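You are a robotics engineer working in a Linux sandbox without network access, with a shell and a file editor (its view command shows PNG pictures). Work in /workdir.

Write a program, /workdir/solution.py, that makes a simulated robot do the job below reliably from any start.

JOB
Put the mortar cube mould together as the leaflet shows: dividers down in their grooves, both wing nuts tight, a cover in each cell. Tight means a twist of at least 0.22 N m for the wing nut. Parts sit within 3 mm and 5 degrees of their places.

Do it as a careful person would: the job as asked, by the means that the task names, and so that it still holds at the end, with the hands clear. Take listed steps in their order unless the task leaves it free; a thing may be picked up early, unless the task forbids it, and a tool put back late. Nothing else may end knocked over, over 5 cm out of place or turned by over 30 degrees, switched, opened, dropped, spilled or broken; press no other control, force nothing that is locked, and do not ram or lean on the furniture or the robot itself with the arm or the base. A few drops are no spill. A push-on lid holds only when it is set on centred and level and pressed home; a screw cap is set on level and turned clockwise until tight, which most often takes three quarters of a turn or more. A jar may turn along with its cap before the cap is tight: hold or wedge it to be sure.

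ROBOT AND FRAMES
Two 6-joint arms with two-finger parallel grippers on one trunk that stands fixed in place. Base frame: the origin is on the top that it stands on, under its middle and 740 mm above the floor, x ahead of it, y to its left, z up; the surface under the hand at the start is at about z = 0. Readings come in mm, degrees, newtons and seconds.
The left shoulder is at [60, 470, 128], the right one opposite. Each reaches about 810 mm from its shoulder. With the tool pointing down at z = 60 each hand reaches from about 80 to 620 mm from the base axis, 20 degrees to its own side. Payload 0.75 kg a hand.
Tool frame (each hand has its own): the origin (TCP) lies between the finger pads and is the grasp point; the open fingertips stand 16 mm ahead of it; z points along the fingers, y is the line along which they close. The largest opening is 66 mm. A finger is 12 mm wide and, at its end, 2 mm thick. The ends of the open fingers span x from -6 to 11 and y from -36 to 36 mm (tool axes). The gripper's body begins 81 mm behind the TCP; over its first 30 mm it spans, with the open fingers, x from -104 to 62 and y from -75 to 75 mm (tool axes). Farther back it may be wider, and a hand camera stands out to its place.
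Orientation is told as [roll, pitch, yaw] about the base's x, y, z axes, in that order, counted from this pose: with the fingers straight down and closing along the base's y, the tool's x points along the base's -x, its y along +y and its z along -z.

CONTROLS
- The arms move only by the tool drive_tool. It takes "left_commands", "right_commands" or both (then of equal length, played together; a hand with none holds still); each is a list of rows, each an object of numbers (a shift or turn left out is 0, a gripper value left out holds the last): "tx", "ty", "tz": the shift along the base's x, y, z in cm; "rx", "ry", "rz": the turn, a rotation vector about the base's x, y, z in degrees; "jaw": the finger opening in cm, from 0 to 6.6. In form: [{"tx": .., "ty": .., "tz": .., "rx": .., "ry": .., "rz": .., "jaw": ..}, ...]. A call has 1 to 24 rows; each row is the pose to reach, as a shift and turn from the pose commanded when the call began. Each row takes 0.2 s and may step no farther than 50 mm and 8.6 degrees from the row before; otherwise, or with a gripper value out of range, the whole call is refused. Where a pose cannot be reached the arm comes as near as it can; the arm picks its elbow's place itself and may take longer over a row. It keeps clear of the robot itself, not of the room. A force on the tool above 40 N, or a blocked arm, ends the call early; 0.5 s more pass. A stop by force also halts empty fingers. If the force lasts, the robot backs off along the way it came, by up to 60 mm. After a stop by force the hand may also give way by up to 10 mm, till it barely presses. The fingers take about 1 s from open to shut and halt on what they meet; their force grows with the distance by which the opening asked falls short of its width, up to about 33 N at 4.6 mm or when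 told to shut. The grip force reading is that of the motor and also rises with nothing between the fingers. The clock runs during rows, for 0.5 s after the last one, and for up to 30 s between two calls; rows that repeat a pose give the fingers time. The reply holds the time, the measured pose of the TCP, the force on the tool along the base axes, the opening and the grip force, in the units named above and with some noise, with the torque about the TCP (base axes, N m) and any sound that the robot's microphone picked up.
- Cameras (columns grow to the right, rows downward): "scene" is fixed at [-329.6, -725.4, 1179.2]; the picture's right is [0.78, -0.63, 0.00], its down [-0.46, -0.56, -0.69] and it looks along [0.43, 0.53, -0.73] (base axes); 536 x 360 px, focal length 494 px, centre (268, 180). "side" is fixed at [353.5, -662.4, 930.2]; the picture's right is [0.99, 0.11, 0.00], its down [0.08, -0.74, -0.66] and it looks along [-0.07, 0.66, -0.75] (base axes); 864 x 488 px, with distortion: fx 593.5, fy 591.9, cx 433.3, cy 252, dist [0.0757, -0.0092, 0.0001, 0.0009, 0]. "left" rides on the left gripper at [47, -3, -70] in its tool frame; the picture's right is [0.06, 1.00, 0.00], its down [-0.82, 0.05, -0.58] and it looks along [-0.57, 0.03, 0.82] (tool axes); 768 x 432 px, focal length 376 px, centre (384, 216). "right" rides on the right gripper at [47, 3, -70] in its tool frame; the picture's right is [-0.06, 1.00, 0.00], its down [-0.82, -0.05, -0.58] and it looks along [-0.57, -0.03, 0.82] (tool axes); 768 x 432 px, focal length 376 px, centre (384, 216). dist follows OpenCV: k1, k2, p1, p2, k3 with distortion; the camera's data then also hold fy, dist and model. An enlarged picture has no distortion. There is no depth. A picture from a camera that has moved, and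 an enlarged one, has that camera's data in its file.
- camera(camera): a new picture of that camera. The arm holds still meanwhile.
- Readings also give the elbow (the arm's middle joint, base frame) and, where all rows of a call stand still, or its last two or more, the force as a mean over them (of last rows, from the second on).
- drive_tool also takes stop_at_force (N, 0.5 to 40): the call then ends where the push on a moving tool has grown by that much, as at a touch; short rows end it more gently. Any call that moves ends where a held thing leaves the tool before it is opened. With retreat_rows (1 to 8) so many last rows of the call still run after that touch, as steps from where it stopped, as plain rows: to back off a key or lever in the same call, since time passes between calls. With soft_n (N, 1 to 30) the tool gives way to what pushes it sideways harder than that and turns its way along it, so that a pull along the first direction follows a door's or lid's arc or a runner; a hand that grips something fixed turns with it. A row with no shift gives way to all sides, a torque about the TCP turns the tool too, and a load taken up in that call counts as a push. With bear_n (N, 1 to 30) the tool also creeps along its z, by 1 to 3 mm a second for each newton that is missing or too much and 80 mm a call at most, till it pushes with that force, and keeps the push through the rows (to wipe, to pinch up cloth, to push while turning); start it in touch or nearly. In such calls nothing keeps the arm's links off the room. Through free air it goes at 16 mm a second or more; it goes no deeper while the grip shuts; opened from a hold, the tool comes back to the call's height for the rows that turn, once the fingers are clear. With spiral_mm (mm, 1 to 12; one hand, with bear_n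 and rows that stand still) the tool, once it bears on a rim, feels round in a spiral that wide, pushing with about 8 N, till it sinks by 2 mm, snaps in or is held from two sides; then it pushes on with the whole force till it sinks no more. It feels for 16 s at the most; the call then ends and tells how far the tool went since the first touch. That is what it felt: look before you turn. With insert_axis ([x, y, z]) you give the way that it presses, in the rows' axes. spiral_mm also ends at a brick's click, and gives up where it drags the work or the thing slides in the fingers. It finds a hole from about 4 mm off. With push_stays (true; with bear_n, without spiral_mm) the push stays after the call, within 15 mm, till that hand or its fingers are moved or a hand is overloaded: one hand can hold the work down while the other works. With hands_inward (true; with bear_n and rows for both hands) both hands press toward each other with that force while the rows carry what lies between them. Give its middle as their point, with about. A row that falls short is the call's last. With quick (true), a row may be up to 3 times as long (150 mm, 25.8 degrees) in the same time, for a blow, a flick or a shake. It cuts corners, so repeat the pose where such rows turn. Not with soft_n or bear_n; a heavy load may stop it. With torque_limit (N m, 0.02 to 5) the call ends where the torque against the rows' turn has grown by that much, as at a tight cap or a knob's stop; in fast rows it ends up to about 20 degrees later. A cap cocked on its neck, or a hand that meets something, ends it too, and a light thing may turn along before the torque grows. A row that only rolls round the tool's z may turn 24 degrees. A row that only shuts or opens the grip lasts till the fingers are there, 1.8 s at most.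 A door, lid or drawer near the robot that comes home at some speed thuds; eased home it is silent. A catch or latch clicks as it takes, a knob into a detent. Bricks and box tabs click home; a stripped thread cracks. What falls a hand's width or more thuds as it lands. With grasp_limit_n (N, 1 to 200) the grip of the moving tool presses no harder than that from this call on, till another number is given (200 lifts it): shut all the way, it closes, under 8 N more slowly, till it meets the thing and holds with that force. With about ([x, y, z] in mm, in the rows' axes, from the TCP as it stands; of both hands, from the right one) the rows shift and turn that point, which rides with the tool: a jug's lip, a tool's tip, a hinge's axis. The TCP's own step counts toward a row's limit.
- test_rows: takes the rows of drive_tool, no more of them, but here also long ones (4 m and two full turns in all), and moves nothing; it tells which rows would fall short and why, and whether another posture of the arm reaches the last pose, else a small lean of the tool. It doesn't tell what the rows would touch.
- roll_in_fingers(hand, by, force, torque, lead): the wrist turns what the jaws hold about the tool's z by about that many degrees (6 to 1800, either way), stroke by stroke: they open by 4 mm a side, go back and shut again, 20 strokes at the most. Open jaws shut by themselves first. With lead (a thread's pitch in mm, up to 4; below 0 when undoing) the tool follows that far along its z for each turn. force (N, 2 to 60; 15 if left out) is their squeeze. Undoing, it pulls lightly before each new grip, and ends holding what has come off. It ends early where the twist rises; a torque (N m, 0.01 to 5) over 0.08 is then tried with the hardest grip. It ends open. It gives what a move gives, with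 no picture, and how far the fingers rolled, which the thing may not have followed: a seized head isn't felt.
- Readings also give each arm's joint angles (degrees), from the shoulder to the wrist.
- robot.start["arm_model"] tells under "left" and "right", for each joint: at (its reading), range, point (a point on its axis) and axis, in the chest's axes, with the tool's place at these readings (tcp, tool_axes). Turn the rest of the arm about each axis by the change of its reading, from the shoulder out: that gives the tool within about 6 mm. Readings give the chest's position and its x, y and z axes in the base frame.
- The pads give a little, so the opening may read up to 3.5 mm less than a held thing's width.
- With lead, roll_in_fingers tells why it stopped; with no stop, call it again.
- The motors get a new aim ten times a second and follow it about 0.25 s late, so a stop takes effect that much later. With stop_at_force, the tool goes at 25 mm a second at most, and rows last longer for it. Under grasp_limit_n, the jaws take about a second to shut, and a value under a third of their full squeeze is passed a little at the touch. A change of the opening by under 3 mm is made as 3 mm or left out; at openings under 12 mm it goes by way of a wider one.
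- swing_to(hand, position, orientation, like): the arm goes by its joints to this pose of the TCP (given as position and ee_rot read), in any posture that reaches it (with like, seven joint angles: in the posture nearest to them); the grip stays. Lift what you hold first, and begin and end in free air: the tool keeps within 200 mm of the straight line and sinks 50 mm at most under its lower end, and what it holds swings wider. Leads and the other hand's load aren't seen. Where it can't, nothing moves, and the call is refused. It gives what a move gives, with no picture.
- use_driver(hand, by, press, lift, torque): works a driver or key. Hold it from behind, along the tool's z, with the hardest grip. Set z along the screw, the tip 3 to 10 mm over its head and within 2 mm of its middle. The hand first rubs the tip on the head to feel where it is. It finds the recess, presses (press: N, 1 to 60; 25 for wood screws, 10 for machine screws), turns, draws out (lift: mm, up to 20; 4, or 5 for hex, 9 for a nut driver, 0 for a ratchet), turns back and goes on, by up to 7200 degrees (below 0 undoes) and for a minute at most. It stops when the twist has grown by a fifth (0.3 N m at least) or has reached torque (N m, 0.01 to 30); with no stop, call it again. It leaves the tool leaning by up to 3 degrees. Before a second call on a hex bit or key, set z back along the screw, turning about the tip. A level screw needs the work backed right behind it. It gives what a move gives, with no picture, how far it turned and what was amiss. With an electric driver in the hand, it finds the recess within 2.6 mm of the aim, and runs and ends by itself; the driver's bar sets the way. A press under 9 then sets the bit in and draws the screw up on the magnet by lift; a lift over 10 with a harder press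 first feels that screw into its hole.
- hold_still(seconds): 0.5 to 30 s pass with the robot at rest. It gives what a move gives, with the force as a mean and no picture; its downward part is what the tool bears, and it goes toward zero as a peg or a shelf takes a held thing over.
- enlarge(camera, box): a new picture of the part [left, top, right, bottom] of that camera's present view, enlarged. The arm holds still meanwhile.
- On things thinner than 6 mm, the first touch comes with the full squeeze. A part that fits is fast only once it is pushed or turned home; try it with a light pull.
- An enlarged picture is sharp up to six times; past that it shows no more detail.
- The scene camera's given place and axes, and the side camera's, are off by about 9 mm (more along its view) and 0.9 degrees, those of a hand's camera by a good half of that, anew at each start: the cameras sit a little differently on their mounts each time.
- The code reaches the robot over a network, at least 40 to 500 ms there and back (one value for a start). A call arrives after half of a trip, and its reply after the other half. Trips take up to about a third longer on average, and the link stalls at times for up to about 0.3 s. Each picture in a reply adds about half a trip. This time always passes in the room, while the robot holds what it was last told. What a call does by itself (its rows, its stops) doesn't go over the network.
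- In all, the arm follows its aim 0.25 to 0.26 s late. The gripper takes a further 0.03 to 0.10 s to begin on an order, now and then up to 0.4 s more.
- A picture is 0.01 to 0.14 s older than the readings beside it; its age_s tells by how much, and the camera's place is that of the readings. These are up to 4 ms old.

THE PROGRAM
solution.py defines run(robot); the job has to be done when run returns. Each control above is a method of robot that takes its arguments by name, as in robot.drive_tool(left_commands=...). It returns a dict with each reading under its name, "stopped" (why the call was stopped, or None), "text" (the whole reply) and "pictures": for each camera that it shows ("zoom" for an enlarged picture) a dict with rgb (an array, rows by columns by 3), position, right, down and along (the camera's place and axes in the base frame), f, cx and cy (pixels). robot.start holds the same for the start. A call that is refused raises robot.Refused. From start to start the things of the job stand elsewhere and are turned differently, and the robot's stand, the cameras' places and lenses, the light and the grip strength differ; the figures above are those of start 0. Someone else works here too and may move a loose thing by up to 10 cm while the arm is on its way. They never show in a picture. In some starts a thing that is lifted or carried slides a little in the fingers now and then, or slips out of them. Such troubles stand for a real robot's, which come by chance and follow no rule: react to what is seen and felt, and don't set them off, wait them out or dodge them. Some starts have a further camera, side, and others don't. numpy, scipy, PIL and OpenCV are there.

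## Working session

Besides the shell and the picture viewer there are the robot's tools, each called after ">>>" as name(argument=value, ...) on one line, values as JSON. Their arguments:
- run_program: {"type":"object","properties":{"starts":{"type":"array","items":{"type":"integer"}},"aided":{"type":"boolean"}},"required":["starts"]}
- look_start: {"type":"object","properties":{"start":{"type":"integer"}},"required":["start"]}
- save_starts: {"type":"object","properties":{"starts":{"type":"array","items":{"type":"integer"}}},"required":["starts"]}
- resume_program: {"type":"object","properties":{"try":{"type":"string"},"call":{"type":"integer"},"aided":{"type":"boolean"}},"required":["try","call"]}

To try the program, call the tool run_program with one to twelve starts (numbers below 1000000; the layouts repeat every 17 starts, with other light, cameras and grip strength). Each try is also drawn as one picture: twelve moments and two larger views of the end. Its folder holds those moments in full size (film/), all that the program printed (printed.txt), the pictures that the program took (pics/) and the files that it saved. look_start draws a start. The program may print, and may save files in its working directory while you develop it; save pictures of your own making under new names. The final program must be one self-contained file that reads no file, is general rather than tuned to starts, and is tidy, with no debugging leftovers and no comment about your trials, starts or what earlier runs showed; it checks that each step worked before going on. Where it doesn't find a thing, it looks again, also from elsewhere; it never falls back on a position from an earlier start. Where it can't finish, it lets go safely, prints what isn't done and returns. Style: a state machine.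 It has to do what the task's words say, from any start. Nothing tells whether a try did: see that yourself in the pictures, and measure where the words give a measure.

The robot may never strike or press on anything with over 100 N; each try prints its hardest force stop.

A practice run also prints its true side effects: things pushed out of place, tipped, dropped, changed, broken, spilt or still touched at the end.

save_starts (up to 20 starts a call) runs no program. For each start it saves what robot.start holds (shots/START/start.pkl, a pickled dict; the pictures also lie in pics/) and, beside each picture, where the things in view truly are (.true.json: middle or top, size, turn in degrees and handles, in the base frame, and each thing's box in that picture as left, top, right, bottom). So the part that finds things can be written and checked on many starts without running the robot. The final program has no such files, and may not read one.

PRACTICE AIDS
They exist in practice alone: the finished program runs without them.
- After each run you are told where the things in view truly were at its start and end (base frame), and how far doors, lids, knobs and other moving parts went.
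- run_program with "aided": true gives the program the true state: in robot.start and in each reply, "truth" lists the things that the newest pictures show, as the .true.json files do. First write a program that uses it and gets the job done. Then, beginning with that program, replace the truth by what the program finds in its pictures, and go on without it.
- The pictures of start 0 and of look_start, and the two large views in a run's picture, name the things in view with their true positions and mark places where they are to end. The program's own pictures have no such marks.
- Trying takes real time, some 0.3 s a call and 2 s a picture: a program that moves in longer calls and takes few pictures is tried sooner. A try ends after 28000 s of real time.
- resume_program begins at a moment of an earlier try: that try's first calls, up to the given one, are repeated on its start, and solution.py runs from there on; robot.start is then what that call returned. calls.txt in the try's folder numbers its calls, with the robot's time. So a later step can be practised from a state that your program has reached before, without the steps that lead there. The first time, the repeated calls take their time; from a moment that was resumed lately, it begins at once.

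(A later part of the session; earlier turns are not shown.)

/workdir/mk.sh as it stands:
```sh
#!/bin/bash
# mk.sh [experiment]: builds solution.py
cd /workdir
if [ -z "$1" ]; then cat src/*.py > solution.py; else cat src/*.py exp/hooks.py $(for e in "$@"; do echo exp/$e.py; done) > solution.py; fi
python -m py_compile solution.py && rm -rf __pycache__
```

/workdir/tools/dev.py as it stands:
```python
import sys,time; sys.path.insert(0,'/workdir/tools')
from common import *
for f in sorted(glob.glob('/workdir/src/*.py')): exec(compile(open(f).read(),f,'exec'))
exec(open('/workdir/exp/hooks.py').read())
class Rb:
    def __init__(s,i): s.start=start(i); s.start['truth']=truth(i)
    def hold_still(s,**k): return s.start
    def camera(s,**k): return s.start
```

```bash
cd /workdir && cat src/i_job.py; cat exp/dbg.py exp/hooks.py exp/e19.py exp/until.py
```

```text
# ---------------------------------------------------------------- the job


class State(Enum):
    SURVEY = auto()
    CALIBRATE = auto()
    CHOOSE = auto()
    SEEK = auto()
    REACH = auto()
    GRASP = auto()
    CARRY = auto()
    SET_DOWN = auto()
    INSERT = auto()
    RELEASE = auto()
    TIGHTEN = auto()
    RECOVER = auto()
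    INSPECT = auto()
    DONE = auto()


class Job:
    """The state machine. Each state is the method of its name, which gives the next state."""

    PATIENCE = 12
    RUN_DOWN = 1750.0
    HOLD_DOUBT = np.array([1, 0.7, 1, 1.2, 2, 1.2])

    def __init__(self, robot):
        self.robot, self.bench = robot, Bench(robot)
        self.steps = leaflet_steps(self.bench.plate)
        self.move, self.wrenches, self.tightened = None, {}, 0
        self.setbacks, self.failed, self.sought = 0, [], []
        self.surveyed = self.inspected = False

    def run(self):
        state = State.SURVEY
        while state is not State.DONE:
            try:
                state = getattr(self, state.name.lower())()
            except (Trouble, self.robot.Refused) as trouble:
                print("%s: %s" % (state.name.lower(), trouble))
                self.setbacks += 1
                state = State.RECOVER if self.setbacks < self.PATIENCE + 5 else State.DONE
        self.finish()

    @property
    def open_seats(self):
        """The empty seats of the first step that has any."""
        return next((empty for step in self.steps if (empty := self.empty(step))), [])

    def empty(self, seats):
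        return [seat for seat in seats if not any(part.seat is seat for part in self.bench.kit)]

    @property
    def tight(self):
        return self.tightened == 3

    def progress(self):
        self.setbacks, self.failed, self.sought = 0, [], []

    def survey(self):
        """Find the kit with the scene camera."""
        bench = self.bench
        for arm in bench.arms:
            arm.find_camera()
        bench.park()
        view = bench.overview()
        for _ in range(2):
            bench.find_leaflet(view)
            bench.discover(view, far=True)
            bench.align_scene([view], free=True)
        self.surveyed = True
        return State.CHOOSE

    def calibrate(self):
        """Learn where a hand truly is from looks at the kit in many postures."""
        bench = self.bench
        arm = next(arm for arm in bench.arms if not arm.calibration.ready)
        plate = np.array([330.0, 80, 0]) if bench.plate.lost else bench.plate.T[:3, 3]
        side = np.array([360, 100 + 290 * arm.side, 0])
        for share, roll, distance in ((0, 0, 330), (0.5, -50, 330), (1, 0, 330), (0, 70, 280), (1, 140, 280),
                                      (0, -70, 260), (1, -130, 260)):
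            if bench.gaze([arm], plate + share * (side - plate), roll, distance):
                view = bench.look(arm)
                if arm.calibration.sightings:
                    bench.discover(view)
        if not arm.calibration.ready:
            raise Trouble("the %s hand's pictures do not fit the kit" % arm.name)
        bench.park()
        bench.align_scene([bench.scene_view(plate, zoom) for zoom in (2.5, 5)], free=False)
        return State.CHOOSE

    def choose(self):
        """Decide what is to be done next."""
        bench, seats = self.bench, self.open_seats
        if self.setbacks >= self.PATIENCE:
            return State.DONE
        if not self.surveyed:
            return State.SURVEY
        if not all(arm.calibration.ready for arm in bench.arms):
            return State.CALIBRATE
        if any(part not in self.sought for part in bench.missing()):
            return State.SEEK
        if not seats:
            return State.DONE if self.inspected else State.INSPECT
        if seats[0].shape is COVER and not self.tight:
            return State.TIGHTEN
        parts = [p for p in bench.all(seats[0].shape) if not (p.seat or p.lost or bench.plate.lost)]
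        self.sought = self.sought if parts else []
        self.plan([Planner(bench, part) for part in parts], seats)
        return State.REACH

    def plan(self, planners, seats):
        """Take the cheapest Move that is in reach; one that has failed counts as dearer."""
        def cost(move):
            return move.cost + 2 * sum(move.arm is old.arm and move.part is old.part
                                       and angle(move.grip.T[:3, 1], old.grip.T[:3, 1]) < 20 for old in self.failed)

        for relay in (False, True):
            moves = sorted((move for planner in planners for move in planner.moves(seats, relay)), key=cost)
            for move in moves[:30]:
                if (relay or cost(move) < 8) and move.in_reach(self.bench):
                    self.move = move
                    return
        raise Trouble("no way is found to take a %s to its place" % (seats or [self.move.part])[0].shape.name)

    def seek(self):
        """Look for lost parts: where they were, with the scene camera, and then all over the table."""
        bench = self.bench

        def look_at(point, roll=0, distance=330):
            arms = sorted(bench.arms, key=lambda arm: norm(point - arm.shoulder))
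            if bench.missing() and (arm := bench.gaze(arms, point, roll, distance)):
                bench.discover(bench.look(arm))

        for part in bench.missing():
            if part.lost and part.T[0, 3] < 1000:
                look_at(part.T[:3, 3] * [1, 1, 0], 0, 280)
        if bench.missing():
            bench.park()
            bench.discover(bench.overview(), far=True)
        for roll, y, x in itertools.product((0, 70, -70), (-220, 0, 220, 440), (200, 440)):
            look_at(np.array([x, y, 0.0]), roll)
        self.sought = bench.missing()
        return State.CHOOSE

    def reach(self):
        """Bring the open hand before the part and look at it from there."""
        bench, move = self.bench, self.move
        before = move.part.T
        bench.travel(move.arm, move.taking(APPROACH), move.grip.opening)
        view = bench.look(move.arm, move.part, move.part.doubt(1.5, 1.5))
        if move.part.lost:
            bench.discover(view)
            raise Trouble("the %s is not where it was" % move.part.shape.name)
        off = step_between(before, move.part.T)
        if norm(off[:3]) > 5 or norm(off[3:]) > 6:
            raise Trouble("the %s has moved a little" % move.part.shape.name)
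        return State.GRASP

    def grasp(self):
        """Shut the fingers on the part and lift it."""
        move = self.move
        arm, part = move.arm, move.part
        self.failed.append(move)
        arm.slide(move.taking(12), 100)
        arm.settle(move.taking(12), 1.2, 2)
        arm.slide(move.taking(), 50)
        arm.settle(move.taking(), 1.5, 2)
        if norm(arm.miss(move.taking())[0]) > 4:
            raise Trouble("the fingers do not get round the %s" % part.shape.name)
        arm.grip(0)
        arm.wait()
        if not arm.grips(move.grip.width):
            raise Trouble("the fingers have missed the %s" % part.shape.name)
        self.failed.pop()
        lift = 60 if part.on is self.bench.plate.pose else 25
        arm.held = part
        if self.wrenches.pop(part, None):
            self.tightened = 0
        part.put(arm.T @ inv(move.grip.T), 2 * self.HOLD_DOUBT, arm.hand, inv(move.grip.T @ frame(PAD)))
        arm.slide(shifted(arm.T, Z * lift), 60)
        return State.CARRY

    def watch(self, planned=True):
        """See how the part sits in the hand; it has to sit much as the Move was planned for."""
        move = self.move
        doubt = np.maximum(move.part.pose.doubt, self.HOLD_DOUBT * (1 if planned else 2))
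        self.bench.look(move.arm, move.part, doubt, scene=True)
        if move.part.lost or not move.arm.grips(move.grip.width):
            raise Trouble("the %s is not seen in the hand" % move.part.shape.name)
        off = step_between(move.grip.T, move.hold)
        if planned and max(norm(off[:3]), norm(off[3:])) > 8:
            raise Trouble("the %s has slid in the fingers" % move.part.shape.name)

    def carry(self):
        """Plan anew from the hold that the hand has got, and bring the part over its place."""
        bench = self.bench
        self.watch(planned=False)
        down = self.setbacks >= self.PATIENCE or sum(old.part is self.move.part for old in self.failed) % 3 == 2
        self.plan([Planner(bench, self.move.part, self.move)], [] if down else self.open_seats)
        move = self.move
        bench.travel(move.arm, move.setting(move.seat.depth + 12))
        self.watch(planned=bool(move.seat.on))
        return State.INSERT if move.seat.on else State.SET_DOWN

    def set_down(self):
        """Stand the part on the table, to take it anew from there."""
        move = self.move
        move.arm.slide(move.setting(-3), 25, relax=False, free=False)
        return State.RELEASE

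    def insert(self):
        """Lower the part into its seat, and feel round where it stays up."""
        move = self.move
        for aside in 1.2 * np.array([(0, 0), (0, 0), (1, 0), (-1, 0), (0, 1), (0, -1)]):
            self.line_up(aside)
            if self.lower(aside):
                return State.RELEASE
        self.failed.append(move)
        raise Trouble("the %s does not go down" % move.part.shape.name)

    def line_up(self, aside):
        """Bring the part just over its seat. The joints are most exact in small steps that go on the same way."""
        move = self.move
        for within in (0.9, 1.0, 1.2, 1.5):
            for height in (11, 7.5, 4.5, 2):
                move.arm.slide(move.setting(move.seat.depth + height, aside), 30, relax=False)
                if height == 7.5:
                    self.watch()
            twist = np.radians(wrap(yaw_of(move.part.T) - yaw_of(move.place))) * move.part.shape.radius
            if np.hypot(norm(move.off[:2] - aside), twist) < within:
                return

    def lower(self, aside):
        """Go down by stages for as long as the part follows. True when it is home, or will slide there."""
        move = self.move
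        end = move.grip.early or -4
        for height in [*np.arange(move.seat.depth - 7, end + 4, -16), end, end - 2]:
            move.arm.slide(move.setting(height, aside), 20, relax=False, free=False)
            self.watch(planned=False)
            top, upright = move.foot.max(), angle(move.part.T[:3, 2], Z) < 5
            if top > max(height, 0) + 5.5 or not upright or height <= end and top < max(end, 0) + 3:
                break
        if top < move.seat.guided and upright:
            return True
        move.arm.slide(shifted(move.arm.T, Z * 4), 20)
        self.watch()
        return False

    def release(self):
        """Let go, back off and see whether the part sits right."""
        bench, move = self.bench, self.move
        arm, part, seat = move.arm, move.part, move.seat
        arm.relax()
        arm.grip(move.grip.opening)
        arm.held = None
        if seat.on:
            part.put(move.place, (1, 1, 1.5, 1.2, 1.2, 1.5), seat.on)
        else:
            part.lay(move.place, 3, 4)
        arm.slide(arm.T @ frame(-Z * APPROACH), 60)
        bench.look(arm, part, part.pose.sigma, scene=bool(seat.on))
        if not seat.on:
            self.setbacks += 1
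        elif seat.takes(part):
            print("a %s is in place" % part.shape.name)
            self.progress()
        else:
            self.failed.append(move)
            raise Trouble("the %s does not sit right" % part.shape.name)
        return State.CHOOSE

    def tighten(self):
        """One stroke at a nut. The collar rocks, so the first nut is run down before either is made tight."""
        for nut in self.bench.all(NUT):
            self.wrenches[nut] = self.wrenches.get(nut) or Wrench(self.bench, nut)
        first, second = self.wrenches.values()
        if first.turned < self.RUN_DOWN - 20 and not self.tightened:
            if first.stroke(min(self.RUN_DOWN - first.turned, 180)):
                first.turned = self.RUN_DOWN
            return State.CHOOSE
        wrench = (second, first, second)[self.tightened]
        if wrench.stroke():
            print("a wing nut is tight after %.1f turns" % (wrench.turned / 360))
            self.tightened += 1
            self.progress()
        elif wrench.turned > 2 * self.RUN_DOWN:
            raise Trouble("a wing nut does not get tight")
        return State.CHOOSE

    def recover(self):
        """Get the hands free after a trouble, and go on with the part if it is still held."""
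        bench, move = self.bench, self.move
        for arm in bench.arms:
            arm.wait()
            if arm.held and arm.grips(move.grip.width):
                bench.mark(arm.held, False)
                over = move.seat.depth + 12 - move.foot.min() if norm(move.off[:2]) < 30 and move.seat.on else 0
                arm.slide(shifted(arm.T, Z * max(over, 8)), 40)
                return State.CARRY
            if arm.held:
                arm.held.lay(arm.held.T, 5, 5)
                bench.mark(arm.held, True)
                arm.held = None
            if arm.jaw == 0:
                arm.grip(move.grip.opening)
            if min(bench.terrain().hand_room(arm.T, arm.gap)) < 12:
                arm.slide(arm.T @ frame(-Z * 35), 60)
        return State.CHOOSE

    def inspect(self):
        """Look at the covers once more, now that all is together."""
        bench = self.bench
        arm = bench.gaze(bench.arms, bench.plate.T[:3, 3] + Z * WALL_TOP, 0, 240)
        for cover in bench.all(COVER) if arm else ():
            seat = cover.seat
            bench.look(arm, cover, (1, 1, 1.5, 1.2, 1.2, 1.5), scene=True)
            if not seat.takes(cover):
                raise Trouble("a cover does not sit right")
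        self.inspected = True
        return State.CHOOSE

    def finish(self):
        """Let go of what is held, take the hands away and tell what is left."""
        try:
            for arm in self.bench.arms:
                if arm.held:
                    arm.slide(shifted(arm.T, -Z * arm.held.T[2, 3]), 25, free=False, expect_stop=True, stop_at_force=12)
                    arm.grip(self.move.grip.opening)
                    arm.held = None
                    arm.slide(shifted(arm.T, Z * 60), 60)
            self.bench.park()
        except (Trouble, self.robot.Refused) as trouble:
            print("finish: %s" % trouble)
        left = [seat.shape.name for step in self.steps for seat in self.empty(step)]
        left += [] if self.tight else ["tightening the wing nuts"]
        print("Not done: " + ", ".join(left) if left else "The mould is together.")


def run(robot):
    Job(robot).run()
import sys, traceback
LOGF=open('log.txt','w',buffering=1); NOW=dict(t=0,n=0,truth=None,fit=None)
def log(*a): print('%4d %6.1f'%(NOW['n'],NOW['t']),*a,file=LOGF)
_print=print
def print(*a,**k):
    if 'file' in k: return _print(*a,**k)
    log('**',*a)
    NOW['said']=NOW.get('said',0)+(not str(a[0]).startswith('a '))
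    if not str(a[0]).startswith('a ') and (NOW['said']<6 or str(a[0])[:3] in('The','Not')): _print('%d'%NOW['t'],str(a[0])[:60])
def v(x,n=1): return '['+' '.join('%.*f'%(n,a) for a in np.ravel(x))+']'
class Spy:
    def __init__(s,r): s.r=r; s.Refused=r.Refused; s.start=r.start
    def __getattr__(s,name):
        def f(**k):
            NOW['n']+=1
            r=getattr(s.r,name)(**k); NOW['t']=r.get('time_s',NOW['t'])
            if r.get('truth'): NOW['truth']=r['truth']
            if r['stopped']: log('STOP',name,r['stopped'])
            if name=='test_rows' and 'short' in r['text']: log('   test',r['text'][:200])
            extra=[l for l in r['text'].split('\n') if not re.match(r'(left_|right_|chest|time_s|left joints|right joints)',l)]
            extra=[l for l in extra if not l.startswith('stop')]
            if name in('drive_tool','hold_still') and extra: log('   text',extra)
            return r
        return f
_fit=Fit.__init__
def fit_init(self,*a,**k):
    _fit(self,*a,**k); NOW['fit']=self; NOW['fits']=NOW.get('fits',0)+1
Fit.__init__=fit_init
def true_of(part):
    c=carry(part.T,part.shape.middle); L=[t for t in NOW['truth'] or () if KIND.get(t['name']) is part.shape]
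    if not L: return ''
    t=min(L,key=lambda t:norm(c-t['centre'])); return 'truth %s yaw %s tilt %s (me %s %.0f)'%(t['centre'],t.get('yaw'),t.get('tilt'),v(c,0),yaw_of(part.T))
_look=Bench.look
def look(self,arm,part=None,doubt=None,scene=False):
    h=arm.T; was=part.pose.T if part else None; NOW['fits']=0; lost={p:p.lost for p in self.kit}; t0=time.process_time()
    view=_look(self,arm,part,doubt,scene); f=NOW['fit']
    snap(NOW['state'],f,[view]+[x for x in {id(e.view):e.view for e in f.edges}.values() if x is not view])
    s='  look#%d x%d %s hand %s sup %s %.1fs'%(COUNT[0],NOW['fits'],arm.name[0],v(step_between(h,arm.T)),v(f.support(),2),time.process_time()-t0)
    if part: s+=' | %s %s sup %s gap %.1f %s'%(part.shape.name,v(step_between(was,part.pose.T)),v(f.support([part]),2),arm.gap,true_of(part))
    log(s)
    for p in self.kit:
        if p.lost!=lost[p]: log('   LOST' if p.lost else '   BACK',p.shape.name,v(p.T[:3,3],0),v(f.support(self.group(p)),2))
    return view
Bench.look=look
_disc=Bench.discover
def discover(self,view,far=False):
    m=self.missing(); t0=time.process_time(); _disc(self,view,far)
    if m:
        log('  discover %.1fs'%(time.process_time()-t0),[(p.shape.name,v(p.T[:3,3],0)) for p in m if not p.lost],'missing',[p.shape.name for p in self.missing()],v(self.leaflet.T[:2,3],0) if far and self.leaflet else '')
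        if far: view.bodies=[p for p in self.kit if not p.lost]; snap('far',Fit([view],[],1),[view])
Bench.discover=discover
_al=Bench.align_scene
def align(self,views,free):
    T=self.overhead.T; _al(self,views,free); log('  scene',v(step_between(T,self.overhead.T),2),v(NOW['fit'].support(),2))
Bench.align_scene=align
_plan=Job.plan
def plan(self,*a):
    t0=time.process_time(); _plan(self,*a); m=self.move
    log('  plan %s %s at %s -> %s %s tilt %.0f/%.0f q3 %.0f/%.0f cost %.1f early %d %.1fs'%(m.part.shape.name,m.arm.name,v(m.part.T[:3,3],0),'seat' if m.seat.on else 'SPOT',v(m.place[:3,3],0),angle(m.taking()[:3,2],-Z),angle(m.setting(0)[:3,2],-Z),m.arm.joints(m.taking())[2],m.arm.joints(m.setting(0))[2],m.cost,m.grip.early,time.process_time()-t0))
Job.plan=plan
_lower=Job.lower
def lower(self,aside):
    log('  entry',v(step_between(self.move.place,self.move.part.T))); r=_lower(self,aside); log('  lower',r,v(step_between(self.move.place,self.move.part.T)),'F',v(self.move.arm.force)); return r
Job.lower=lower
_slide=Arm.slide
def slide(self,T,*a,**k):
    q0,g=self.q,self.joints(T); _slide(self,T,*a,**k)
    if NOW['state']=='insert': log('     slide',v(-self.miss(T)[0]),'dq',v(g-q0,2),'err',v(self.q-g,2),'F',v(self.force,0),'' if k.get('free',True) else 'push')
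Arm.slide=slide
_takes=Seat.takes
def takes(self,part):
    T=part.T; r=_takes(self,part); log('  takes',r,min((step_between(P,T) for P in self.places()),key=lambda o:abs(o[5])).round(1)); return r
Seat.takes=takes
_roll=Wrench.roll
def roll(self,end):
    q=self.arm.q[5]; r=_roll(self,end); log('  roll %s tilt %.0f %.0f->%.0f of %.0f twist %.2f turned %.0f'%(self.arm.name[0],angle(self.axis,-Z),q,self.arm.q[5],end,self.arm.twist,self.turned),r); return r
Wrench.roll=roll
GLOBALS={id(x):k for k,x in list(globals().items()) if isinstance(x,Shape) or k in('UPRIGHT','LYING')}
class Pk(pickle.Pickler):
    def persistent_id(s,o):
        if isinstance(o,Spy): return 'robot'
        return GLOBALS.get(id(o))
class Up(pickle.Unpickler):
    def persistent_load(s,k): return NOW['robot'] if k=='robot' else globals()[k]
    def find_class(s,m,n): return globals()[n] if n in globals() and 'numpy' not in m else super().find_class(m,n)
import types
def dump(job,name):
    mod=sys.modules.setdefault(Job.__module__,types.ModuleType(Job.__module__))
    for k,x in list(globals().items()):
        if isinstance(x,type) and x.__module__==Job.__module__ and getattr(mod,k,None) is not x: setattr(mod,k,x)
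    Pk(open('job_%04d_%s.pkl'%(NOW['n'],name),'wb')).dump(job)
def wrap_state(name):
    old=getattr(Job,name)
    def f(self):
        NOW['state']=name
        if name in('choose','carry','insert') and not(name=='choose' and self.open_seats and self.open_seats[0].shape is COVER and not self.tight and NOW['n']%4):
            try: dump(self,name)
            except Exception as e: log('dump failed',repr(e))
        if name!='choose': log(name.upper())
        if UNTIL and UNTIL(self): return State.DONE
        return old(self)
    setattr(Job,name,f)
UNTIL=RESUME=None
for s_ in State:
    if s_ is not State.DONE: wrap_state(s_.name.lower())
_follow=Arm.follow
def follow(self,path,*a,**k):
    q=self.q
    try: _follow(self,path,*a,**k)
    except Trouble:
        log('   from',v(q),'to',v(path[-1]),'rows',len(path),'row4',v(path[min(3,len(path)-1)]),'now',v(self.q),'F',v(self.force)); raise
Arm.follow=follow
def run(robot):
    NOW['robot']=robot=Spy(robot)
    try:
        if not RESUME: return Job(robot).run()
        job=Up(open(RESUME,'rb')).load(); name=RESUME[:-4].split('_')[-1]; NOW['n']=int(RESUME.split('_')[-2])
        job.survey=lambda: (job.__dict__.pop('survey'),State[name.upper()])[1]
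        job.run()
    except Exception: log(traceback.format_exc()); raise
import pickle, time
np.set_printoptions(precision=2,suppress=True,linewidth=200)
KIND={'mould plate':PLATE,'mould wall':WALL,'divider':DIVIDER,'filling collar':COLLAR,'spacer':SPACER,'wing nut':NUT,'cell cover':COVER,'slotted block':RACK}
def draw(fit,view,k=1):
    im=(255*(view.rgb/255.)**0.75).astype(np.uint8); im=cv2.resize(im,None,fx=k,fy=k,interpolation=cv2.INTER_CUBIC)
    for e in fit.edges:
        if e.view is view:
            p=view.project(carry(e.body.T,e.local))[0]
            for (u,v),m in zip(p,e.matches()): cv2.circle(im,(int((u+.5)*k*16-8),int((v+.5)*k*16-8)),14,(0,255,0) if m>.4 else (255,0,0),-1,cv2.LINE_AA,4)
    return im
def true_T(t):
    x,y,z=t['centre']
    if t['name']=='wing nut' and t['tilt']>45: return flat(x,y,t['yaw'],z)@frame(R=turn(X*90))@frame((0,0,-12))
    return flat(x,y,t['yaw'],t['foot_top_z'][0])
#HOOKS
COUNT=[0]; LOG=[]; CAMS={}
def snap(tag,fit,views=None):
    for v in views or {id(e.view):e.view for e in fit.edges}.values():
        COUNT[0]+=1; cv2.imwrite('%03d_%s.jpg'%(COUNT[0],tag),draw(fit,v)[...,::-1])
def raw(robot,cam,tag,box=None):
    r=robot.enlarge(camera=cam,box=[float(b) for b in box]) if box is not None else robot.camera(camera=cam)
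    p=list(r['pictures'].values())[0]; COUNT[0]+=1; cv2.imwrite('%03d_%s.jpg'%(COUNT[0],tag),(255*(p['rgb'][...,::-1]/255.)**.75).astype(np.uint8)); return p
def peek(robot,P,tag,k=6,cam='side'):
    c=CAMS.get(cam) or CAMS.setdefault(cam,robot.camera(camera=cam)['pictures'][cam]); d=np.array(P)-c['position']; z=d@c['along']; h,w=c['rgb'].shape[:2]
    u=np.clip(c['cx']+c['f']*(d@c['right'])/z,w/k/2,w-w/k/2); v=np.clip(c['cy']+c['f']*(d@c['down'])/z,h/k/2,h-h/k/2)
    return raw(robot,cam,tag,[u-w/k/2,v-h/k/2,u+w/k/2,v+h/k/2])
def from_truth(b,robot):
    for t in robot.start['truth']:
        if t['name'] in KIND:
            s=KIND[t['name']]; b.parts.append(Part(s,true_T(t),flatly(.5,.5),LYING if s is NUT and t['tilt']>45 else np.eye(4)))
    D=b.all(DIVIDER)
    if not b.all(RACK) and len(D)==4:
        c=np.mean([d.T[:3,3] for d in D],0); b.parts.append(Part(RACK,flat(c[0],c[1],yaw_of(D[0].T)),flatly(.5,.5)))
    b.fixtures+=[Body(LEAFLET,flat(540,100,0)),Body(block_shape((150,-1000,0),(560,-322,60)),np.eye(4)),Body(block_shape((-120,max(590,max(carry(p.T,p.shape.points)[:,1].max() for p in b.parts)+15),0),(900,900,900)),np.eye(4))]
def calibrate(b,arms=None):
    plate=b.all(PLATE)[0].T[:3,3]
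    for arm in arms or b.arms:
        f=b.find_camera(arm); print(arm.name,'mount',step_between(arm.mount.prior,arm.mount.T),arm.mount.doubt,np.array(f.support()))
        side=np.array([330,380,0.]) if arm.side>0 else np.array([350,-200,0.])
        for point,roll,dist,tilt in ((side,0,330,0),((plate+side)/2,-50,330,0),(plate,0,300,0),(plate,70,280,20),(side,140,280,0),(plate,-70,260,20),(side,-130,260,0)):
            T=b.gaze(arm,point,roll,dist,tilt)
            if arm.room(arm.joints(T))<0: print('skip'); continue
            b.travel(arm,T); t=time.time(); before=arm.T; f=b.look(arm,rounds=4)
            print(arm.name,'miss',step_between(T,before),'fix',step_between(before,arm.T),np.array(f.support()),'%.1fs'%(time.time()-t))
        b.park(arm)
SHAPES={s.name:s for s in KIND.values()}
def state(b):
    return dict(arms=[(a.calibration.errors,a.calibration.spread,a.calibration.sightings,a.mount.T,a.aim,a.jaw) for a in b.arms],over=b.overhead.T,
      parts=[(p.shape.name,p.T,p.rest,p.fitted) for p in b.parts])
def restore(b,s):
    for a,(e,sp,si,m,aim,jaw) in zip(b.arms,s['arms']):
        a.calibration.errors,a.calibration.spread,a.calibration.sightings=e,sp,si; a.mount.T=m; a.aim=aim; a.jaw=jaw; a.hand.T=a.T
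    b.overhead.T=s['over']
    for n,T,rest,fitted in s['parts']:
        b.parts.append(Part(SHAPES[n],T,flatly(.5,.5),rest)); b.parts[-1].fitted=fitted
    pl=b.all(PLATE)[0]
    for p in b.parts:
        if p.fitted: p.put(p.T,(.3,.3),pl.pose)
def keep(view):
    LOG.append(dict(pic=dict(rgb=view.rgb,f=view.f,cx=view.centre[0]+.5,cy=view.centre[1]+.5),T=view.T,bodies=[(x.shape.name,x.T) for x in view.bodies],screens=[(x.shape.name,x.T) for x in view.screens]))
RESUME='/workdir/runs/033_start82/job_0558_insert.pkl'
def insert(self):
    m=self.move; arm=m.arm; m.seat.guided=16
    def show(tag):
        self.watch(False); t=[t for t in NOW['truth'] if t['name']=='spacer' and t['centre'][2]>50][0]
        _print(tag,v(step_between(m.place,m.part.T)[:5]),t['centre'][2],'F',v(arm.force,0))
    for aside in ((1.2,0),(0,-1.2)):
        aside=np.array(aside); self.line_up(0*aside)
        arm.slide(m.setting(22),20,relax=False,free=False); show('in')
        for h in (18,14,10,6):
            arm.slide(m.setting(h,aside),20,relax=False,free=False); show('h%d'%h)
        for a in (-aside,spin(Z,90)[:2,:2]@aside,spin(Z,-90)[:2,:2]@aside):
            if m.off[2]<9: break
            arm.slide(m.setting(6,a),20,relax=False,free=False); show('wig')
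        arm.slide(m.setting(40),20); show('up')
    peek(self.robot,[339,46,85],'z',6,'scene')
    return State.DONE
Job.insert=insert
Job.finish=lambda s:0
UNTIL=lambda job: job.open_seats and job.open_seats[0].shape is not WALL
```

```bash
cd /workdir && cp -r src backup/src_0425 && ls runs | tail -15 && ls runs/033_start82/*.pkl | tr '\n' ' ' | sed 's#runs/033_start82/##g' && grep -n -A14 "plan spacer" runs/033_start82/log.txt | grep -v slide | head -60; cat tools/sum.py tools/rp.py
```

```text
031_start52
032_start52
033_start62
033_start68
033_start73
033_start75
033_start76
033_start77
033_start78
033_start80
033_start81
033_start82
033_start83
033_start84
034_start82
job_0029_choose.pkl job_0053_choose.pkl job_0071_choose.pkl job_0082_carry.pkl job_0089_insert.pkl job_0106_choose.pkl job_0119_carry.pkl job_0126_insert.pkl job_0143_choose.pkl job_0156_carry.pkl job_0162_insert.pkl job_0185_choose.pkl job_0194_carry.pkl job_0201_insert.pkl job_0287_choose.pkl job_0300_carry.pkl job_0307_insert.pkl job_0336_choose.pkl job_0345_carry.pkl job_0351_insert.pkl job_0461_carry.pkl job_0467_insert.pkl job_0487_choose.pkl job_0500_carry.pkl job_0507_insert.pkl job_0527_choose.pkl job_0539_carry.pkl job_0546_insert.pkl job_0577_choose.pkl job_0589_carry.pkl job_0596_insert.pkl job_0619_choose.pkl job_0635_carry.pkl job_0642_insert.pkl job_0661_choose.pkl job_0673_carry.pkl job_0679_insert.pkl job_0702_choose.pkl job_0713_carry.pkl job_0720_insert.pkl job_0734_choose.pkl job_0745_carry.pkl job_0752_insert.pkl job_0780_choose.pkl job_0784_choose.pkl job_0788_choose.pkl job_0792_choose.pkl job_0796_choose.pkl job_0800_choose.pkl 365: 531 1039.4   plan spacer left at [159 222 0] -> seat [352 64 70] tilt 0/0 q3 133/69 cost 1.7 early 0 1.0s
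366- 531 1039.4 REACH
367- 533 1045.6   look#207 x1 l hand [-0.1 0.2 0.3 0.0 -0.1 -0.1] sup [0.85 779.60] 0.2s | spacer [-0.0 -0.4 0.0 0.0 0.0 -0.0] sup [0.75 137.32] gap 38.1 truth [144.0, 202.0, 10.0] yaw 150.0 tilt 0 (me [159 221 10] 0)
368- 533 1045.6 GRASP
369- 539 1057.3 CARRY
370- 541 1057.3   look#209 x1 l hand [-0.3 0.1 -0.2 0.1 0.0 0.0] sup [0.87 931.16] 0.3s | spacer [-1.8 0.1 0.1 0.2 -0.1 -0.0] sup [0.89 192.98] gap 19.9 truth [143.0, 202.0, 34.0] yaw 149.0 tilt 0 (me [158 221 34] 0)
371: 542 1057.3   plan spacer left at [158 221 24] -> seat [352 64 70] tilt 0/0 q3 131/69 cost 0.7 early 0 0.1s
372- 546 1069.3   look#211 x1 l hand [-0.1 0.3 0.1 0.1 -0.0 0.1] sup [0.87 3773.37] 0.7s | spacer [-0.0 0.0 -0.1 -0.4 0.2 -0.0] sup [0.94 152.93] gap 19.9 truth [337.0, 46.0, 120.0] yaw -75.0 tilt 0 (me [351 64 120] 136)
373- 546 1069.3 INSERT
376- 550 1073.2   look#213 x1 l hand [-0.2 -0.1 0.4 -0.0 0.0 0.0] sup [0.87 3719.11] 0.6s | spacer [-0.0 0.0 0.0 -0.1 -0.1 0.0] sup [0.93 153.18] gap 19.9 truth [339.0, 47.0, 114.0] yaw -75.0 tilt 0 (me [353 65 114] 136)
381- 556 1079.6   look#215 x1 l hand [-0.4 -0.2 0.1 -0.1 0.1 -0.1] sup [0.87 3710.29] 0.6s | spacer [-0.3 0.0 0.6 0.1 0.1 -0.0] sup [0.94 158.02] gap 19.9 truth [339.0, 46.0, 115.0] yaw -75.0 tilt 0 (me [353 64 115] 136)
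--
400: 579 1107.5   plan spacer left at [352 64 83] -> seat [352 64 70] tilt 1/0 q3 66/69 cost 1.4 early 0 1.3s
401- 579 1107.5 REACH
402- 582 1118.7   look#224 x1 l hand [-0.2 -0.3 0.5 -0.1 -0.2 -0.0] sup [0.86 1448.35] 0.3s | spacer [-0.0 -0.2 -1.0 0.2 0.0 -0.0] sup [0.86 141.22] gap 37.8 truth [338.0, 46.0, 92.0] yaw -78.0 tilt 1 (me [352 65 92] 136)
403- 582 1118.7 GRASP
404- 589 1133.0 CARRY
405- 591 1133.0   look#226 x1 l hand [0.0 -0.2 -0.1 -0.1 0.1 -0.0] sup [0.89 2674.49] 0.5s | spacer [-1.3 0.3 -0.5 0.8 -0.5 0.0] sup [0.92 187.87] gap 20.7 truth [337.0, 47.0, 153.0] yaw -81.0 tilt 1 (me [351 65 153] 136)
406: 592 1133.0   plan spacer left at [351 66 143] -> seat [353 65 70] tilt 1/1 q3 58/70 cost 1.9 early 0 0.1s
407- 596 1145.4   look#228 x1 l hand [-0.1 -0.3 -0.1 -0.2 0.0 0.1] sup [0.86 3724.92] 0.6s | spacer [0.2 -0.1 -0.4 -0.4 -0.3 0.0] sup [0.92 161.47] gap 20.7 truth [338.0, 46.0, 121.0] yaw 39.0 tilt 1 (me [352 64 122] -104)
408- 596 1145.4 INSERT
411- 600 1149.3   look#230 x1 l hand [-0.2 -0.1 0.3 0.0 -0.1 0.0] sup [0.87 3672.04] 0.7s | spacer [-0.1 0.0 0.3 0.1 0.2 0.0] sup [0.93 161.05] gap 20.7 truth [338.0, 47.0, 112.0] yaw 39.0 tilt 0 (me [352 65 113] -104)
416- 606 1156.6   look#232 x1 l hand [0.1 0.3 -0.0 -0.0 0.1 0.0] sup [0.87 3694.50] 0.5s | spacer [0.0 -0.0 -0.1 -0.1 -0.2 -0.0] sup [0.93 161.94] gap 20.7 truth [339.0, 46.0, 116.0] yaw 39.0 tilt 0 (me [353 64 116] -104)
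419- 608 1160.3   entry [0.3 -0.9 27.5 -0.4 -0.1 0.0]
--
429: 623 1184.7   plan spacer right at [410 -17 0] -> seat [100 60 70] tilt 30/30 q3 88/74 cost 4.4 early 0 0.1s
430- 623 1184.7 REACH
431- 626 1195.9   look#239 x1 r hand [0.4 0.6 -0.5 0.2 -0.2 0.1] sup [0.93 424.12] 0.1s | spacer [0.6 -1.0 0.0 0.0 0.0 0.0] sup [0.90 112.43] gap 38.4 truth [397.0, -35.0, 10.0] yaw 90.0 tilt 0 (me [411 -18 10] -0)
432- 626 1195.9 GRASP
433- 635 1212.5 CARRY
434- 637 1212.5   look#241 x1 r hand [0.3 0.2 0.0 0.1 0.2 0.0] sup [0.87 1159.82] 0.3s | spacer [0.3 -0.1 -0.4 0.3 -0.5 0.1] sup [0.93 91.05] gap 20.7 truth [396.0, -36.0, 34.0] yaw 90.0 tilt 0 (me [410 -19 35] -0)
435: 638 1212.5   plan spacer right at [410 -19 25] -> seat [100 60 70] tilt 30/31 q3 87/75 cost 3.3 early 0 0.1s
436- 642 1220.8   look#243 x1 r hand [0.8 -0.5 1.2 -0.1 -0.4 -0.0] sup [0.85 1862.31] 0.5s | spacer [-0.5 -0.0 0.8 -0.0 -0.1 -0.0] sup [0.96 186.23] gap 20.7 truth [87.0, 39.0, 119.0] yaw 166.0 tilt 0 (me [101 59 119] 76)
437- 642 1220.8 INSERT
440- 646 1224.6   look#245 x1 r hand [-0.4 0.1 0.2 0.1 -0.0 0.1] sup [0.86 1766.89] 0.5s | spacer [-0.1 0.0 0.1 0.0 0.1 0.0] sup [0.93 183.21] gap 20.7 truth [88.0, 41.0, 116.0] yaw 166.0 tilt 1 (me [101 61 115] 76)
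443- 648 1228.2   entry [-0.5 0.2 30.9 -0.0 -0.1 0.3]
445- 651 1230.4   look#247 x1 r hand [-0.2 0.2 0.1 0.0 -0.0 -0.1] sup [0.84 1535.18] 0.5s | spacer [0.1 0.0 -0.1 -0.1 -0.1 -0.1] sup [0.94 184.30] gap 20.7 truth [86.0, 41.0, 100.0] yaw 166.0 tilt 1 (me [100 61 100] 76)
447- 654 1234.2   look#249 x1 r hand [0.1 -0.2 -0.2 0.1 -0.0 0.1] sup [0.85 1455.34] 0.4s | spacer [-0.0 -0.0 0.0 -0.1 -0.0 -0.0] sup [0.94 186.66] gap 20.7 truth [87.0, 41.0, 92.0] yaw 165.0 tilt 1 (me [101 61 92] 76)
448- 654 1234.2   lower True [1.5 0.5 12.1 0.8 -0.7 -0.3] F [5.8 8.0 17.2]
449- 654 1234.2 RELEASE
--
454: 666 1258.4   plan spacer left at [100 61 82] -> seat [101 60 70] tilt 30/30 q3 97/97 cost 4.8 early 0 0.3s
455- 666 1258.4 REACH
456- 668 1264.4   look#252 x1 l hand [-0.3 0.3 0.0 0.2 0.1 -0.0] sup [0.78 1621.99] 0.4s | spacer [-0.2 -0.1 0.2 0.1 0.8 -0.0] sup [0.74 119.99] gap 37.5 truth [87.0, 41.0, 92.0] yaw 165.0 tilt 1 (me [100 61 92] 76)
457- 668 1264.4 GRASP
458- 673 1275.3 CARRY
459- 675 1275.3   look#254 x1 l hand [0.3 -0.1 -0.1 -0.1 -0.2 -0.0] sup [0.83 2545.68] 0.7s | spacer [-0.0 0.1 1.1 -0.6 -0.5 -0.3] sup [0.94 192.34] gap 20.2 truth [86.0, 42.0, 150.0] yaw 165.0 tilt 1 (me [100 62 150] 76)
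460: 676 1275.3   plan spacer left at [100 61 140] -> seat [101 60 70] tilt 30/30 q3 91/98 cost 3.0 early 0 0.1s
461- 679 1279.0   look#256 x1 l hand [-0.1 -0.1 0.4 -0.1 0.1 0.0] sup [0.81 2309.70] 0.6s | spacer [-0.0 0.0 -0.0 0.0 -0.2 0.0] sup [0.94 194.64] gap 20.2 truth [87.0, 41.0, 123.0] yaw 165.0 tilt 0 (me [100 61 123] 76)
462- 679 1279.0 INSERT
465- 683 1282.7   look#258 x1 l hand [-0.0 0.1 0.2 0.0 -0.0 0.1] sup [0.82 2095.54] 0.6s | spacer [0.1 -0.0 -0.1 0.1 0.2 0.1] sup [0.97 194.63] gap 20.2 truth [86.0, 40.0, 113.0] yaw 165.0 tilt 1 (me [100 60 113] 76)
470- 689 1289.8   look#260 x1 l hand [-0.2 0.0 -0.1 0.1 -0.0 0.0] sup [0.82 2133.80] 0.6s | spacer [0.0 0.0 -0.1 -0.1 -0.1 -0.1] sup [0.97 198.46] gap 20.2 truth [87.0, 40.0, 115.0] yaw 166.0 tilt 0 (me [101 60 114] 76)
473- 691 1293.5   entry [-0.3 0.1 30.0 0.1 -0.1 0.0]
import sys,glob,re
for d in sorted(glob.glob('/workdir/runs/%s*'%sys.argv[1])):
    L=open(d+'/log.txt').read().split('\n'); print('==',d.split('/')[-1],int(d.split('start')[-1])%17,L[-2][:90])
    c=0; lows=[]
    for l in L[:-2]:
        if '** a ' in l: c+=1
        elif re.search(r'\*\*|LOST|heard|Traceback|-> SPOT|lower False|discover.*\[\(.*\] missing \[\] $',l): print('  [%d]'%c,re.sub(r'\s+',' ',l.replace('; the commanded pose is now the measured one','').replace('the readings are from after the stop',''))[:150])
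from dev import *
import pickle
class Up(pickle.Unpickler):
    def persistent_load(s,k): return None if k=='robot' else np.zeros(k[1],np.uint8) if isinstance(k,tuple) else globals()[k]
    def find_class(s,m,n): return globals()[n] if n in globals() and 'numpy' not in m else super().find_class(m,n)
def load(p): return Up(open(sorted(glob.glob('/workdir/runs/'+p))[-1],'rb')).load()
```

```bash
cd /workdir && sed -i "s/job_0558_insert/job_0546_insert/" exp/e19.py && ./mk.sh dbg e19
```

```text
(no output)
```

>>> resume_program(try="033_start82", call=546, aided=true)

```text
start 82: the program crashed; ended at 1072 s after 1 calls; force stops 0; side effects: mould spacer0 is still touched; picture: runs/035_start82/film.png
truly, at the start (base frame, mm): mould plate middle [213.0, 44.0, 49.0], turned 1.0 degrees; mould wall middle [447.0, 239.0, 25.0], turned -95.0 degrees; mould wall middle [468.0, -4.0, 25.0], turned -90.0 degrees; divider middle [344.0, 286.0, 31.0], turned -112.0 degrees; divider middle [331.0, 252.0, 31.0], turned -112.0 degrees; divider middle [317.0, 219.0, 31.0], turned -112.0 degrees; divider middle [304.0, 186.0, 31.0], turned -112.0 degrees; filling collar middle [289.0, -236.0, 10.0], turned 11.0 degrees; spacer middle [144.0, 202.0, 10.0], turned 150.0 degrees; spacer middle [397.0, -35.0, 10.0], turned 90.0 degrees; cell cover middle [243.0, 447.0, 20.0], turned -150.0 degrees; cell cover middle [416.0, 573.0, 20.0], turned -38.0 degrees; cell cover middle [419.0, 414.0, 20.0], turned -128.0 degrees; wing nut middle [225.0, -53.0, 9.0], turned -2.0 degrees; wing nut middle [493.0, 221.0, 9.0], turned -94.0 degrees; pier brick middle [438.0, -359.0, 17.0], turned 93.0 degrees
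truly, at the end (base frame, mm): mould plate middle [213.0, 43.0, 49.0], turned 1.0 degrees; mould wall middle [211.0, 76.0, 39.0], turned 1.0 degrees; mould wall middle [213.0, 11.0, 39.0], turned -179.0 degrees; divider middle [184.0, 43.0, 39.0], turned 1.0 degrees; divider middle [241.0, 43.0, 39.0], turned -179.0 degrees; divider middle [296.0, 45.0, 39.0], turned 1.0 degrees; divider middle [128.0, 42.0, 39.0], turned -178.0 degrees; filling collar middle [213.0, 44.0, 74.0], turned -179.0 degrees; spacer middle [339.0, 45.0, 119.0], turned -75.0 degrees; spacer middle [397.0, -35.0, 10.0], turned 90.0 degrees; cell cover middle [243.0, 447.0, 20.0], turned -150.0 degrees; cell cover middle [416.0, 573.0, 20.0], turned -38.0 degrees; cell cover middle [419.0, 414.0, 20.0], turned -128.0 degrees; wing nut middle [225.0, -53.0, 9.0], turned -2.0 degrees; wing nut middle [493.0, 221.0, 9.0], turned -94.0 degrees; keystone middle [474.0, -780.0, 36.0], turned -95.0 degrees
Traceback (most recent call last):
  File "solution.py", line 2292, in run
    job.run()
    ~~~~~~~^^
  File "solution.py", line 1810, in run
    state = getattr(self, state.name.lower())()
  File "solution.py", line 2301, in insert
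    aside=np.array(aside); self.line_up(0*aside)
                           ~~~~~~~~~~~~^^^^^^^^^
  File "solution.py", line 1999, in line_up
    move.arm.slide(move.setting(move.seat.depth + height, aside), 30, relax=False)
    ~~~~~~~~~~~~~~^^^^^^^^^^^^^^^^^^^^^^^^^^^^^^^^^^^^^^^^^^^^^^^^^^^^^^^^^^^^^^^^
  File "solution.py", line 2241, in slide
    if NOW['state']=='insert': log('     slide',v(-self.miss(T)[0]),'dq',v(g-q0,2),'err',v(self.q-g,2),'F',v(self.force,0),'' if k.get('free',True) else 'push')
       ~~~^^^^^^^^^
KeyError: 'state'
```

```bash
cd /workdir && sed -i "s/NOW=dict(t=0,n=0,truth=None,fit=None)/NOW=dict(t=0,n=0,truth=None,fit=None,state='x')/" exp/dbg.py && ./mk.sh dbg e19
```

```text
(no output)
```

>>> resume_program(try="033_start82", call=546, aided=true)

```text
start 82: the program ran to its end; ended at 1144 s after 68 calls; force stops 0; side effects: mould spacer0 is still touched; picture: runs/036_start82/film.png
truly, at the start (base frame, mm): mould plate middle [213.0, 44.0, 49.0], turned 1.0 degrees; mould wall middle [447.0, 239.0, 25.0], turned -95.0 degrees; mould wall middle [468.0, -4.0, 25.0], turned -90.0 degrees; divider middle [344.0, 286.0, 31.0], turned -112.0 degrees; divider middle [331.0, 252.0, 31.0], turned -112.0 degrees; divider middle [317.0, 219.0, 31.0], turned -112.0 degrees; divider middle [304.0, 186.0, 31.0], turned -112.0 degrees; filling collar middle [289.0, -236.0, 10.0], turned 11.0 degrees; spacer middle [144.0, 202.0, 10.0], turned 150.0 degrees; spacer middle [397.0, -35.0, 10.0], turned 90.0 degrees; cell cover middle [243.0, 447.0, 20.0], turned -150.0 degrees; cell cover middle [416.0, 573.0, 20.0], turned -38.0 degrees; cell cover middle [419.0, 414.0, 20.0], turned -128.0 degrees; wing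 nut middle [225.0, -53.0, 9.0], turned -2.0 degrees; wing nut middle [493.0, 221.0, 9.0], turned -94.0 degrees; pier brick middle [438.0, -359.0, 17.0], turned 93.0 degrees
truly, at the end (base frame, mm): mould plate middle [213.0, 43.0, 49.0], turned 1.0 degrees; mould wall middle [211.0, 76.0, 39.0], turned 1.0 degrees; mould wall middle [213.0, 11.0, 39.0], turned -179.0 degrees; divider middle [185.0, 43.0, 39.0], turned 1.0 degrees; divider middle [241.0, 43.0, 39.0], turned -179.0 degrees; divider middle [296.0, 45.0, 39.0], turned 1.0 degrees; divider middle [128.0, 42.0, 39.0], turned -178.0 degrees; filling collar middle [213.0, 44.0, 74.0], turned -179.0 degrees; spacer middle [338.0, 47.0, 118.0], turned -80.0 degrees; spacer middle [397.0, -35.0, 10.0], turned 90.0 degrees; cell cover middle [243.0, 447.0, 20.0], turned -150.0 degrees; cell cover middle [416.0, 573.0, 20.0], turned -38.0 degrees; cell cover middle [419.0, 414.0, 20.0], turned -128.0 degrees; wing nut middle [225.0, -53.0, 9.0], turned -2.0 degrees; wing nut middle [493.0, 221.0, 9.0], turned -94.0 degrees; keystone middle [474.0, -780.0, 36.0], turned -95.0 degrees
in [-0.8 -0.0 21.9 0.1 0.4] 102.0 F [2 -5 6]
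h18 [-0.7 -0.4 18.4 -0.9 -0.2] 98.0 F [-6 7 3]
h14 [-0.8 0.0 15.2 0.7 0.1] 95.0 F [9 -16 2]
h10 [-0.8 -0.3 12.6 -0.2 0.5] 92.0 F [-1 3 8]
h6 [-0.8 -0.1 12.5 0.2 -0.3] 92.0 F [-8 11 10]
wig [-0.8 0.1 12.7 0.9 0.7] 92.0 F [12 -16 7]
wig [-0.8 0.2 12.7 0.4 0.7] 92.0 F [4 -7 17]
wig [-0.8 0.1 12.7 0.1 -0.0] 92.0 F [-13 22 3]
up [-1.0 -0.1 40.0 -0.4 0.8] 120.0 F [-1 2 -2]
in [0.5 -0.8 17.7 -0.1 -0.4] 97.0 F [1 -2 4]
h18 [-0.8 -0.1 17.7 0.1 -0.1] 97.0 F [-8 13 -4]
h14 [-0.8 -0.2 12.7 0.2 0.1] 92.0 F [1 -5 10]
h10 [-0.8 -0.2 12.6 0.3 0.0] 92.0 F [5 -9 18]
h6 [-0.8 -0.1 12.6 0.3 0.1] 92.0 F [-2 2 16]
wig [-0.8 -0.0 12.7 0.5 0.8] 92.0 F [8 -14 13]
wig [-0.9 -0.0 12.6 0.2 0.7] 92.0 F [-9 14 8]
wig [-0.9 -0.0 12.6 0.1 0.8] 92.0 F [-5 9 11]
up [0.9 0.2 37.4 -0.5 -0.5] 117.0 F [-4 7 -5]
```

```bash
cd /workdir && cut -c1-190 runs/036_start82/log.txt | sed -n '8,42p'; ls runs/036_start82 | tail -8
```

```text
 573 1097.2   look#16 x1 l hand [-0.0 0.1 0.1 0.0 -0.0 0.0] sup [0.88 3321.11] 0.6s | spacer [0.0 0.0 -0.1 -0.1 -0.3 -0.0] sup [0.93 144.63] gap 19.6 truth [339.0, 46.0, 92.0] yaw -78.0 tilt
 576 1100.7   look#18 x1 l hand [-0.0 -0.0 0.1 0.0 -0.0 0.0] sup [0.88 3313.87] 0.6s | spacer [-0.0 0.0 0.0 0.4 -0.4 0.0] sup [0.95 143.50] gap 19.6 truth [339.0, 46.0, 92.0] yaw -78.0 tilt 
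 579 1105.6   look#20 x1 l hand [-0.4 -0.5 -0.2 0.0 0.2 -0.1] sup [0.87 3597.77] 0.6s | spacer [-0.0 0.0 0.1 0.1 0.3 0.0] sup [0.94 139.74] gap 19.6 truth [339.0, 46.0, 120.0] yaw -78.0 tilt
 583 1109.4   look#22 x1 l hand [0.2 0.2 0.1 -0.0 0.0 0.1] sup [0.88 3563.26] 0.6s | spacer [-0.0 0.0 0.0 0.0 -0.0 0.0] sup [0.95 141.95] gap 19.6 truth [340.0, 46.0, 114.0] yaw -78.0 tilt 0
 588 1115.1   look#24 x1 l hand [0.4 0.1 0.0 -0.1 -0.1 -0.0] sup [0.89 3396.18] 0.7s | spacer [-0.0 0.0 -0.1 0.2 -0.1 0.0] sup [0.95 140.00] gap 19.6 truth [339.0, 47.0, 97.0] yaw -78.0 tilt
 591 1117.8   look#26 x1 l hand [-0.1 -0.1 -0.3 -0.0 0.0 -0.0] sup [0.88 3353.83] 0.7s | spacer [0.0 -0.0 -0.0 -0.1 -0.2 -0.0] sup [0.94 141.15] gap 19.6 truth [339.0, 46.0, 97.0] yaw -78.0 
 594 1120.4   look#28 x1 l hand [-0.2 0.3 0.1 0.1 0.0 0.0] sup [0.88 3325.65] 0.6s | spacer [0.0 -0.0 -0.0 -0.3 0.1 0.0] sup [0.93 143.50] gap 19.6 truth [339.0, 46.0, 92.0] yaw -79.0 tilt 0
 597 1123.1   look#30 x1 l hand [0.0 0.1 -0.0 0.0 -0.1 -0.0] sup [0.88 3296.80] 0.7s | spacer [-0.0 -0.0 0.0 0.0 -0.2 -0.0] sup [0.93 142.20] gap 19.6 truth [339.0, 46.0, 92.0] yaw -79.0 til
 600 1126.7   look#32 x1 l hand [-0.0 -0.0 0.1 -0.0 0.0 0.0] sup [0.87 3278.28] 0.6s | spacer [-0.1 0.0 -0.0 -0.2 -0.3 -0.0] sup [0.93 138.98] gap 19.3 truth [339.0, 46.0, 92.0] yaw -79.0 ti
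 603 1130.0   look#34 x1 l hand [0.1 -0.1 -0.1 -0.0 0.0 0.0] sup [0.88 3258.24] 0.7s | spacer [-0.0 0.0 -0.1 -0.2 -0.1 -0.0] sup [0.92 137.98] gap 19.3 truth [339.0, 46.0, 92.0] yaw -80.0 ti
 606 1133.5   look#36 x1 l hand [-0.1 0.1 0.0 0.1 -0.1 -0.0] sup [0.87 3254.54] 0.7s | spacer [-0.0 -0.0 0.0 -0.1 0.1 -0.0] sup [0.91 140.10] gap 19.3 truth [339.0, 46.0, 92.0] yaw -80.0 til
 609 1136.9   look#38 x1 l hand [0.1 -0.0 -0.0 0.0 0.0 -0.0] sup [0.87 3259.17] 0.6s | spacer [0.0 -0.0 -0.0 -0.0 -0.0 -0.0] sup [0.91 142.60] gap 19.3 truth [339.0, 46.0, 92.0] yaw -80.0 ti
 612 1141.8   look#40 x1 l hand [0.1 -0.1 -0.1 -0.0 0.1 -0.0] sup [0.86 3670.20] 0.8s | spacer [0.1 0.1 -0.0 0.6 -0.1 0.0] sup [0.93 138.32] gap 19.3 truth [338.0, 47.0, 117.0] yaw -80.0 til
041_z.jpg
calls.txt
film
film.png
log.txt
pics
printed.txt
solution.py
```

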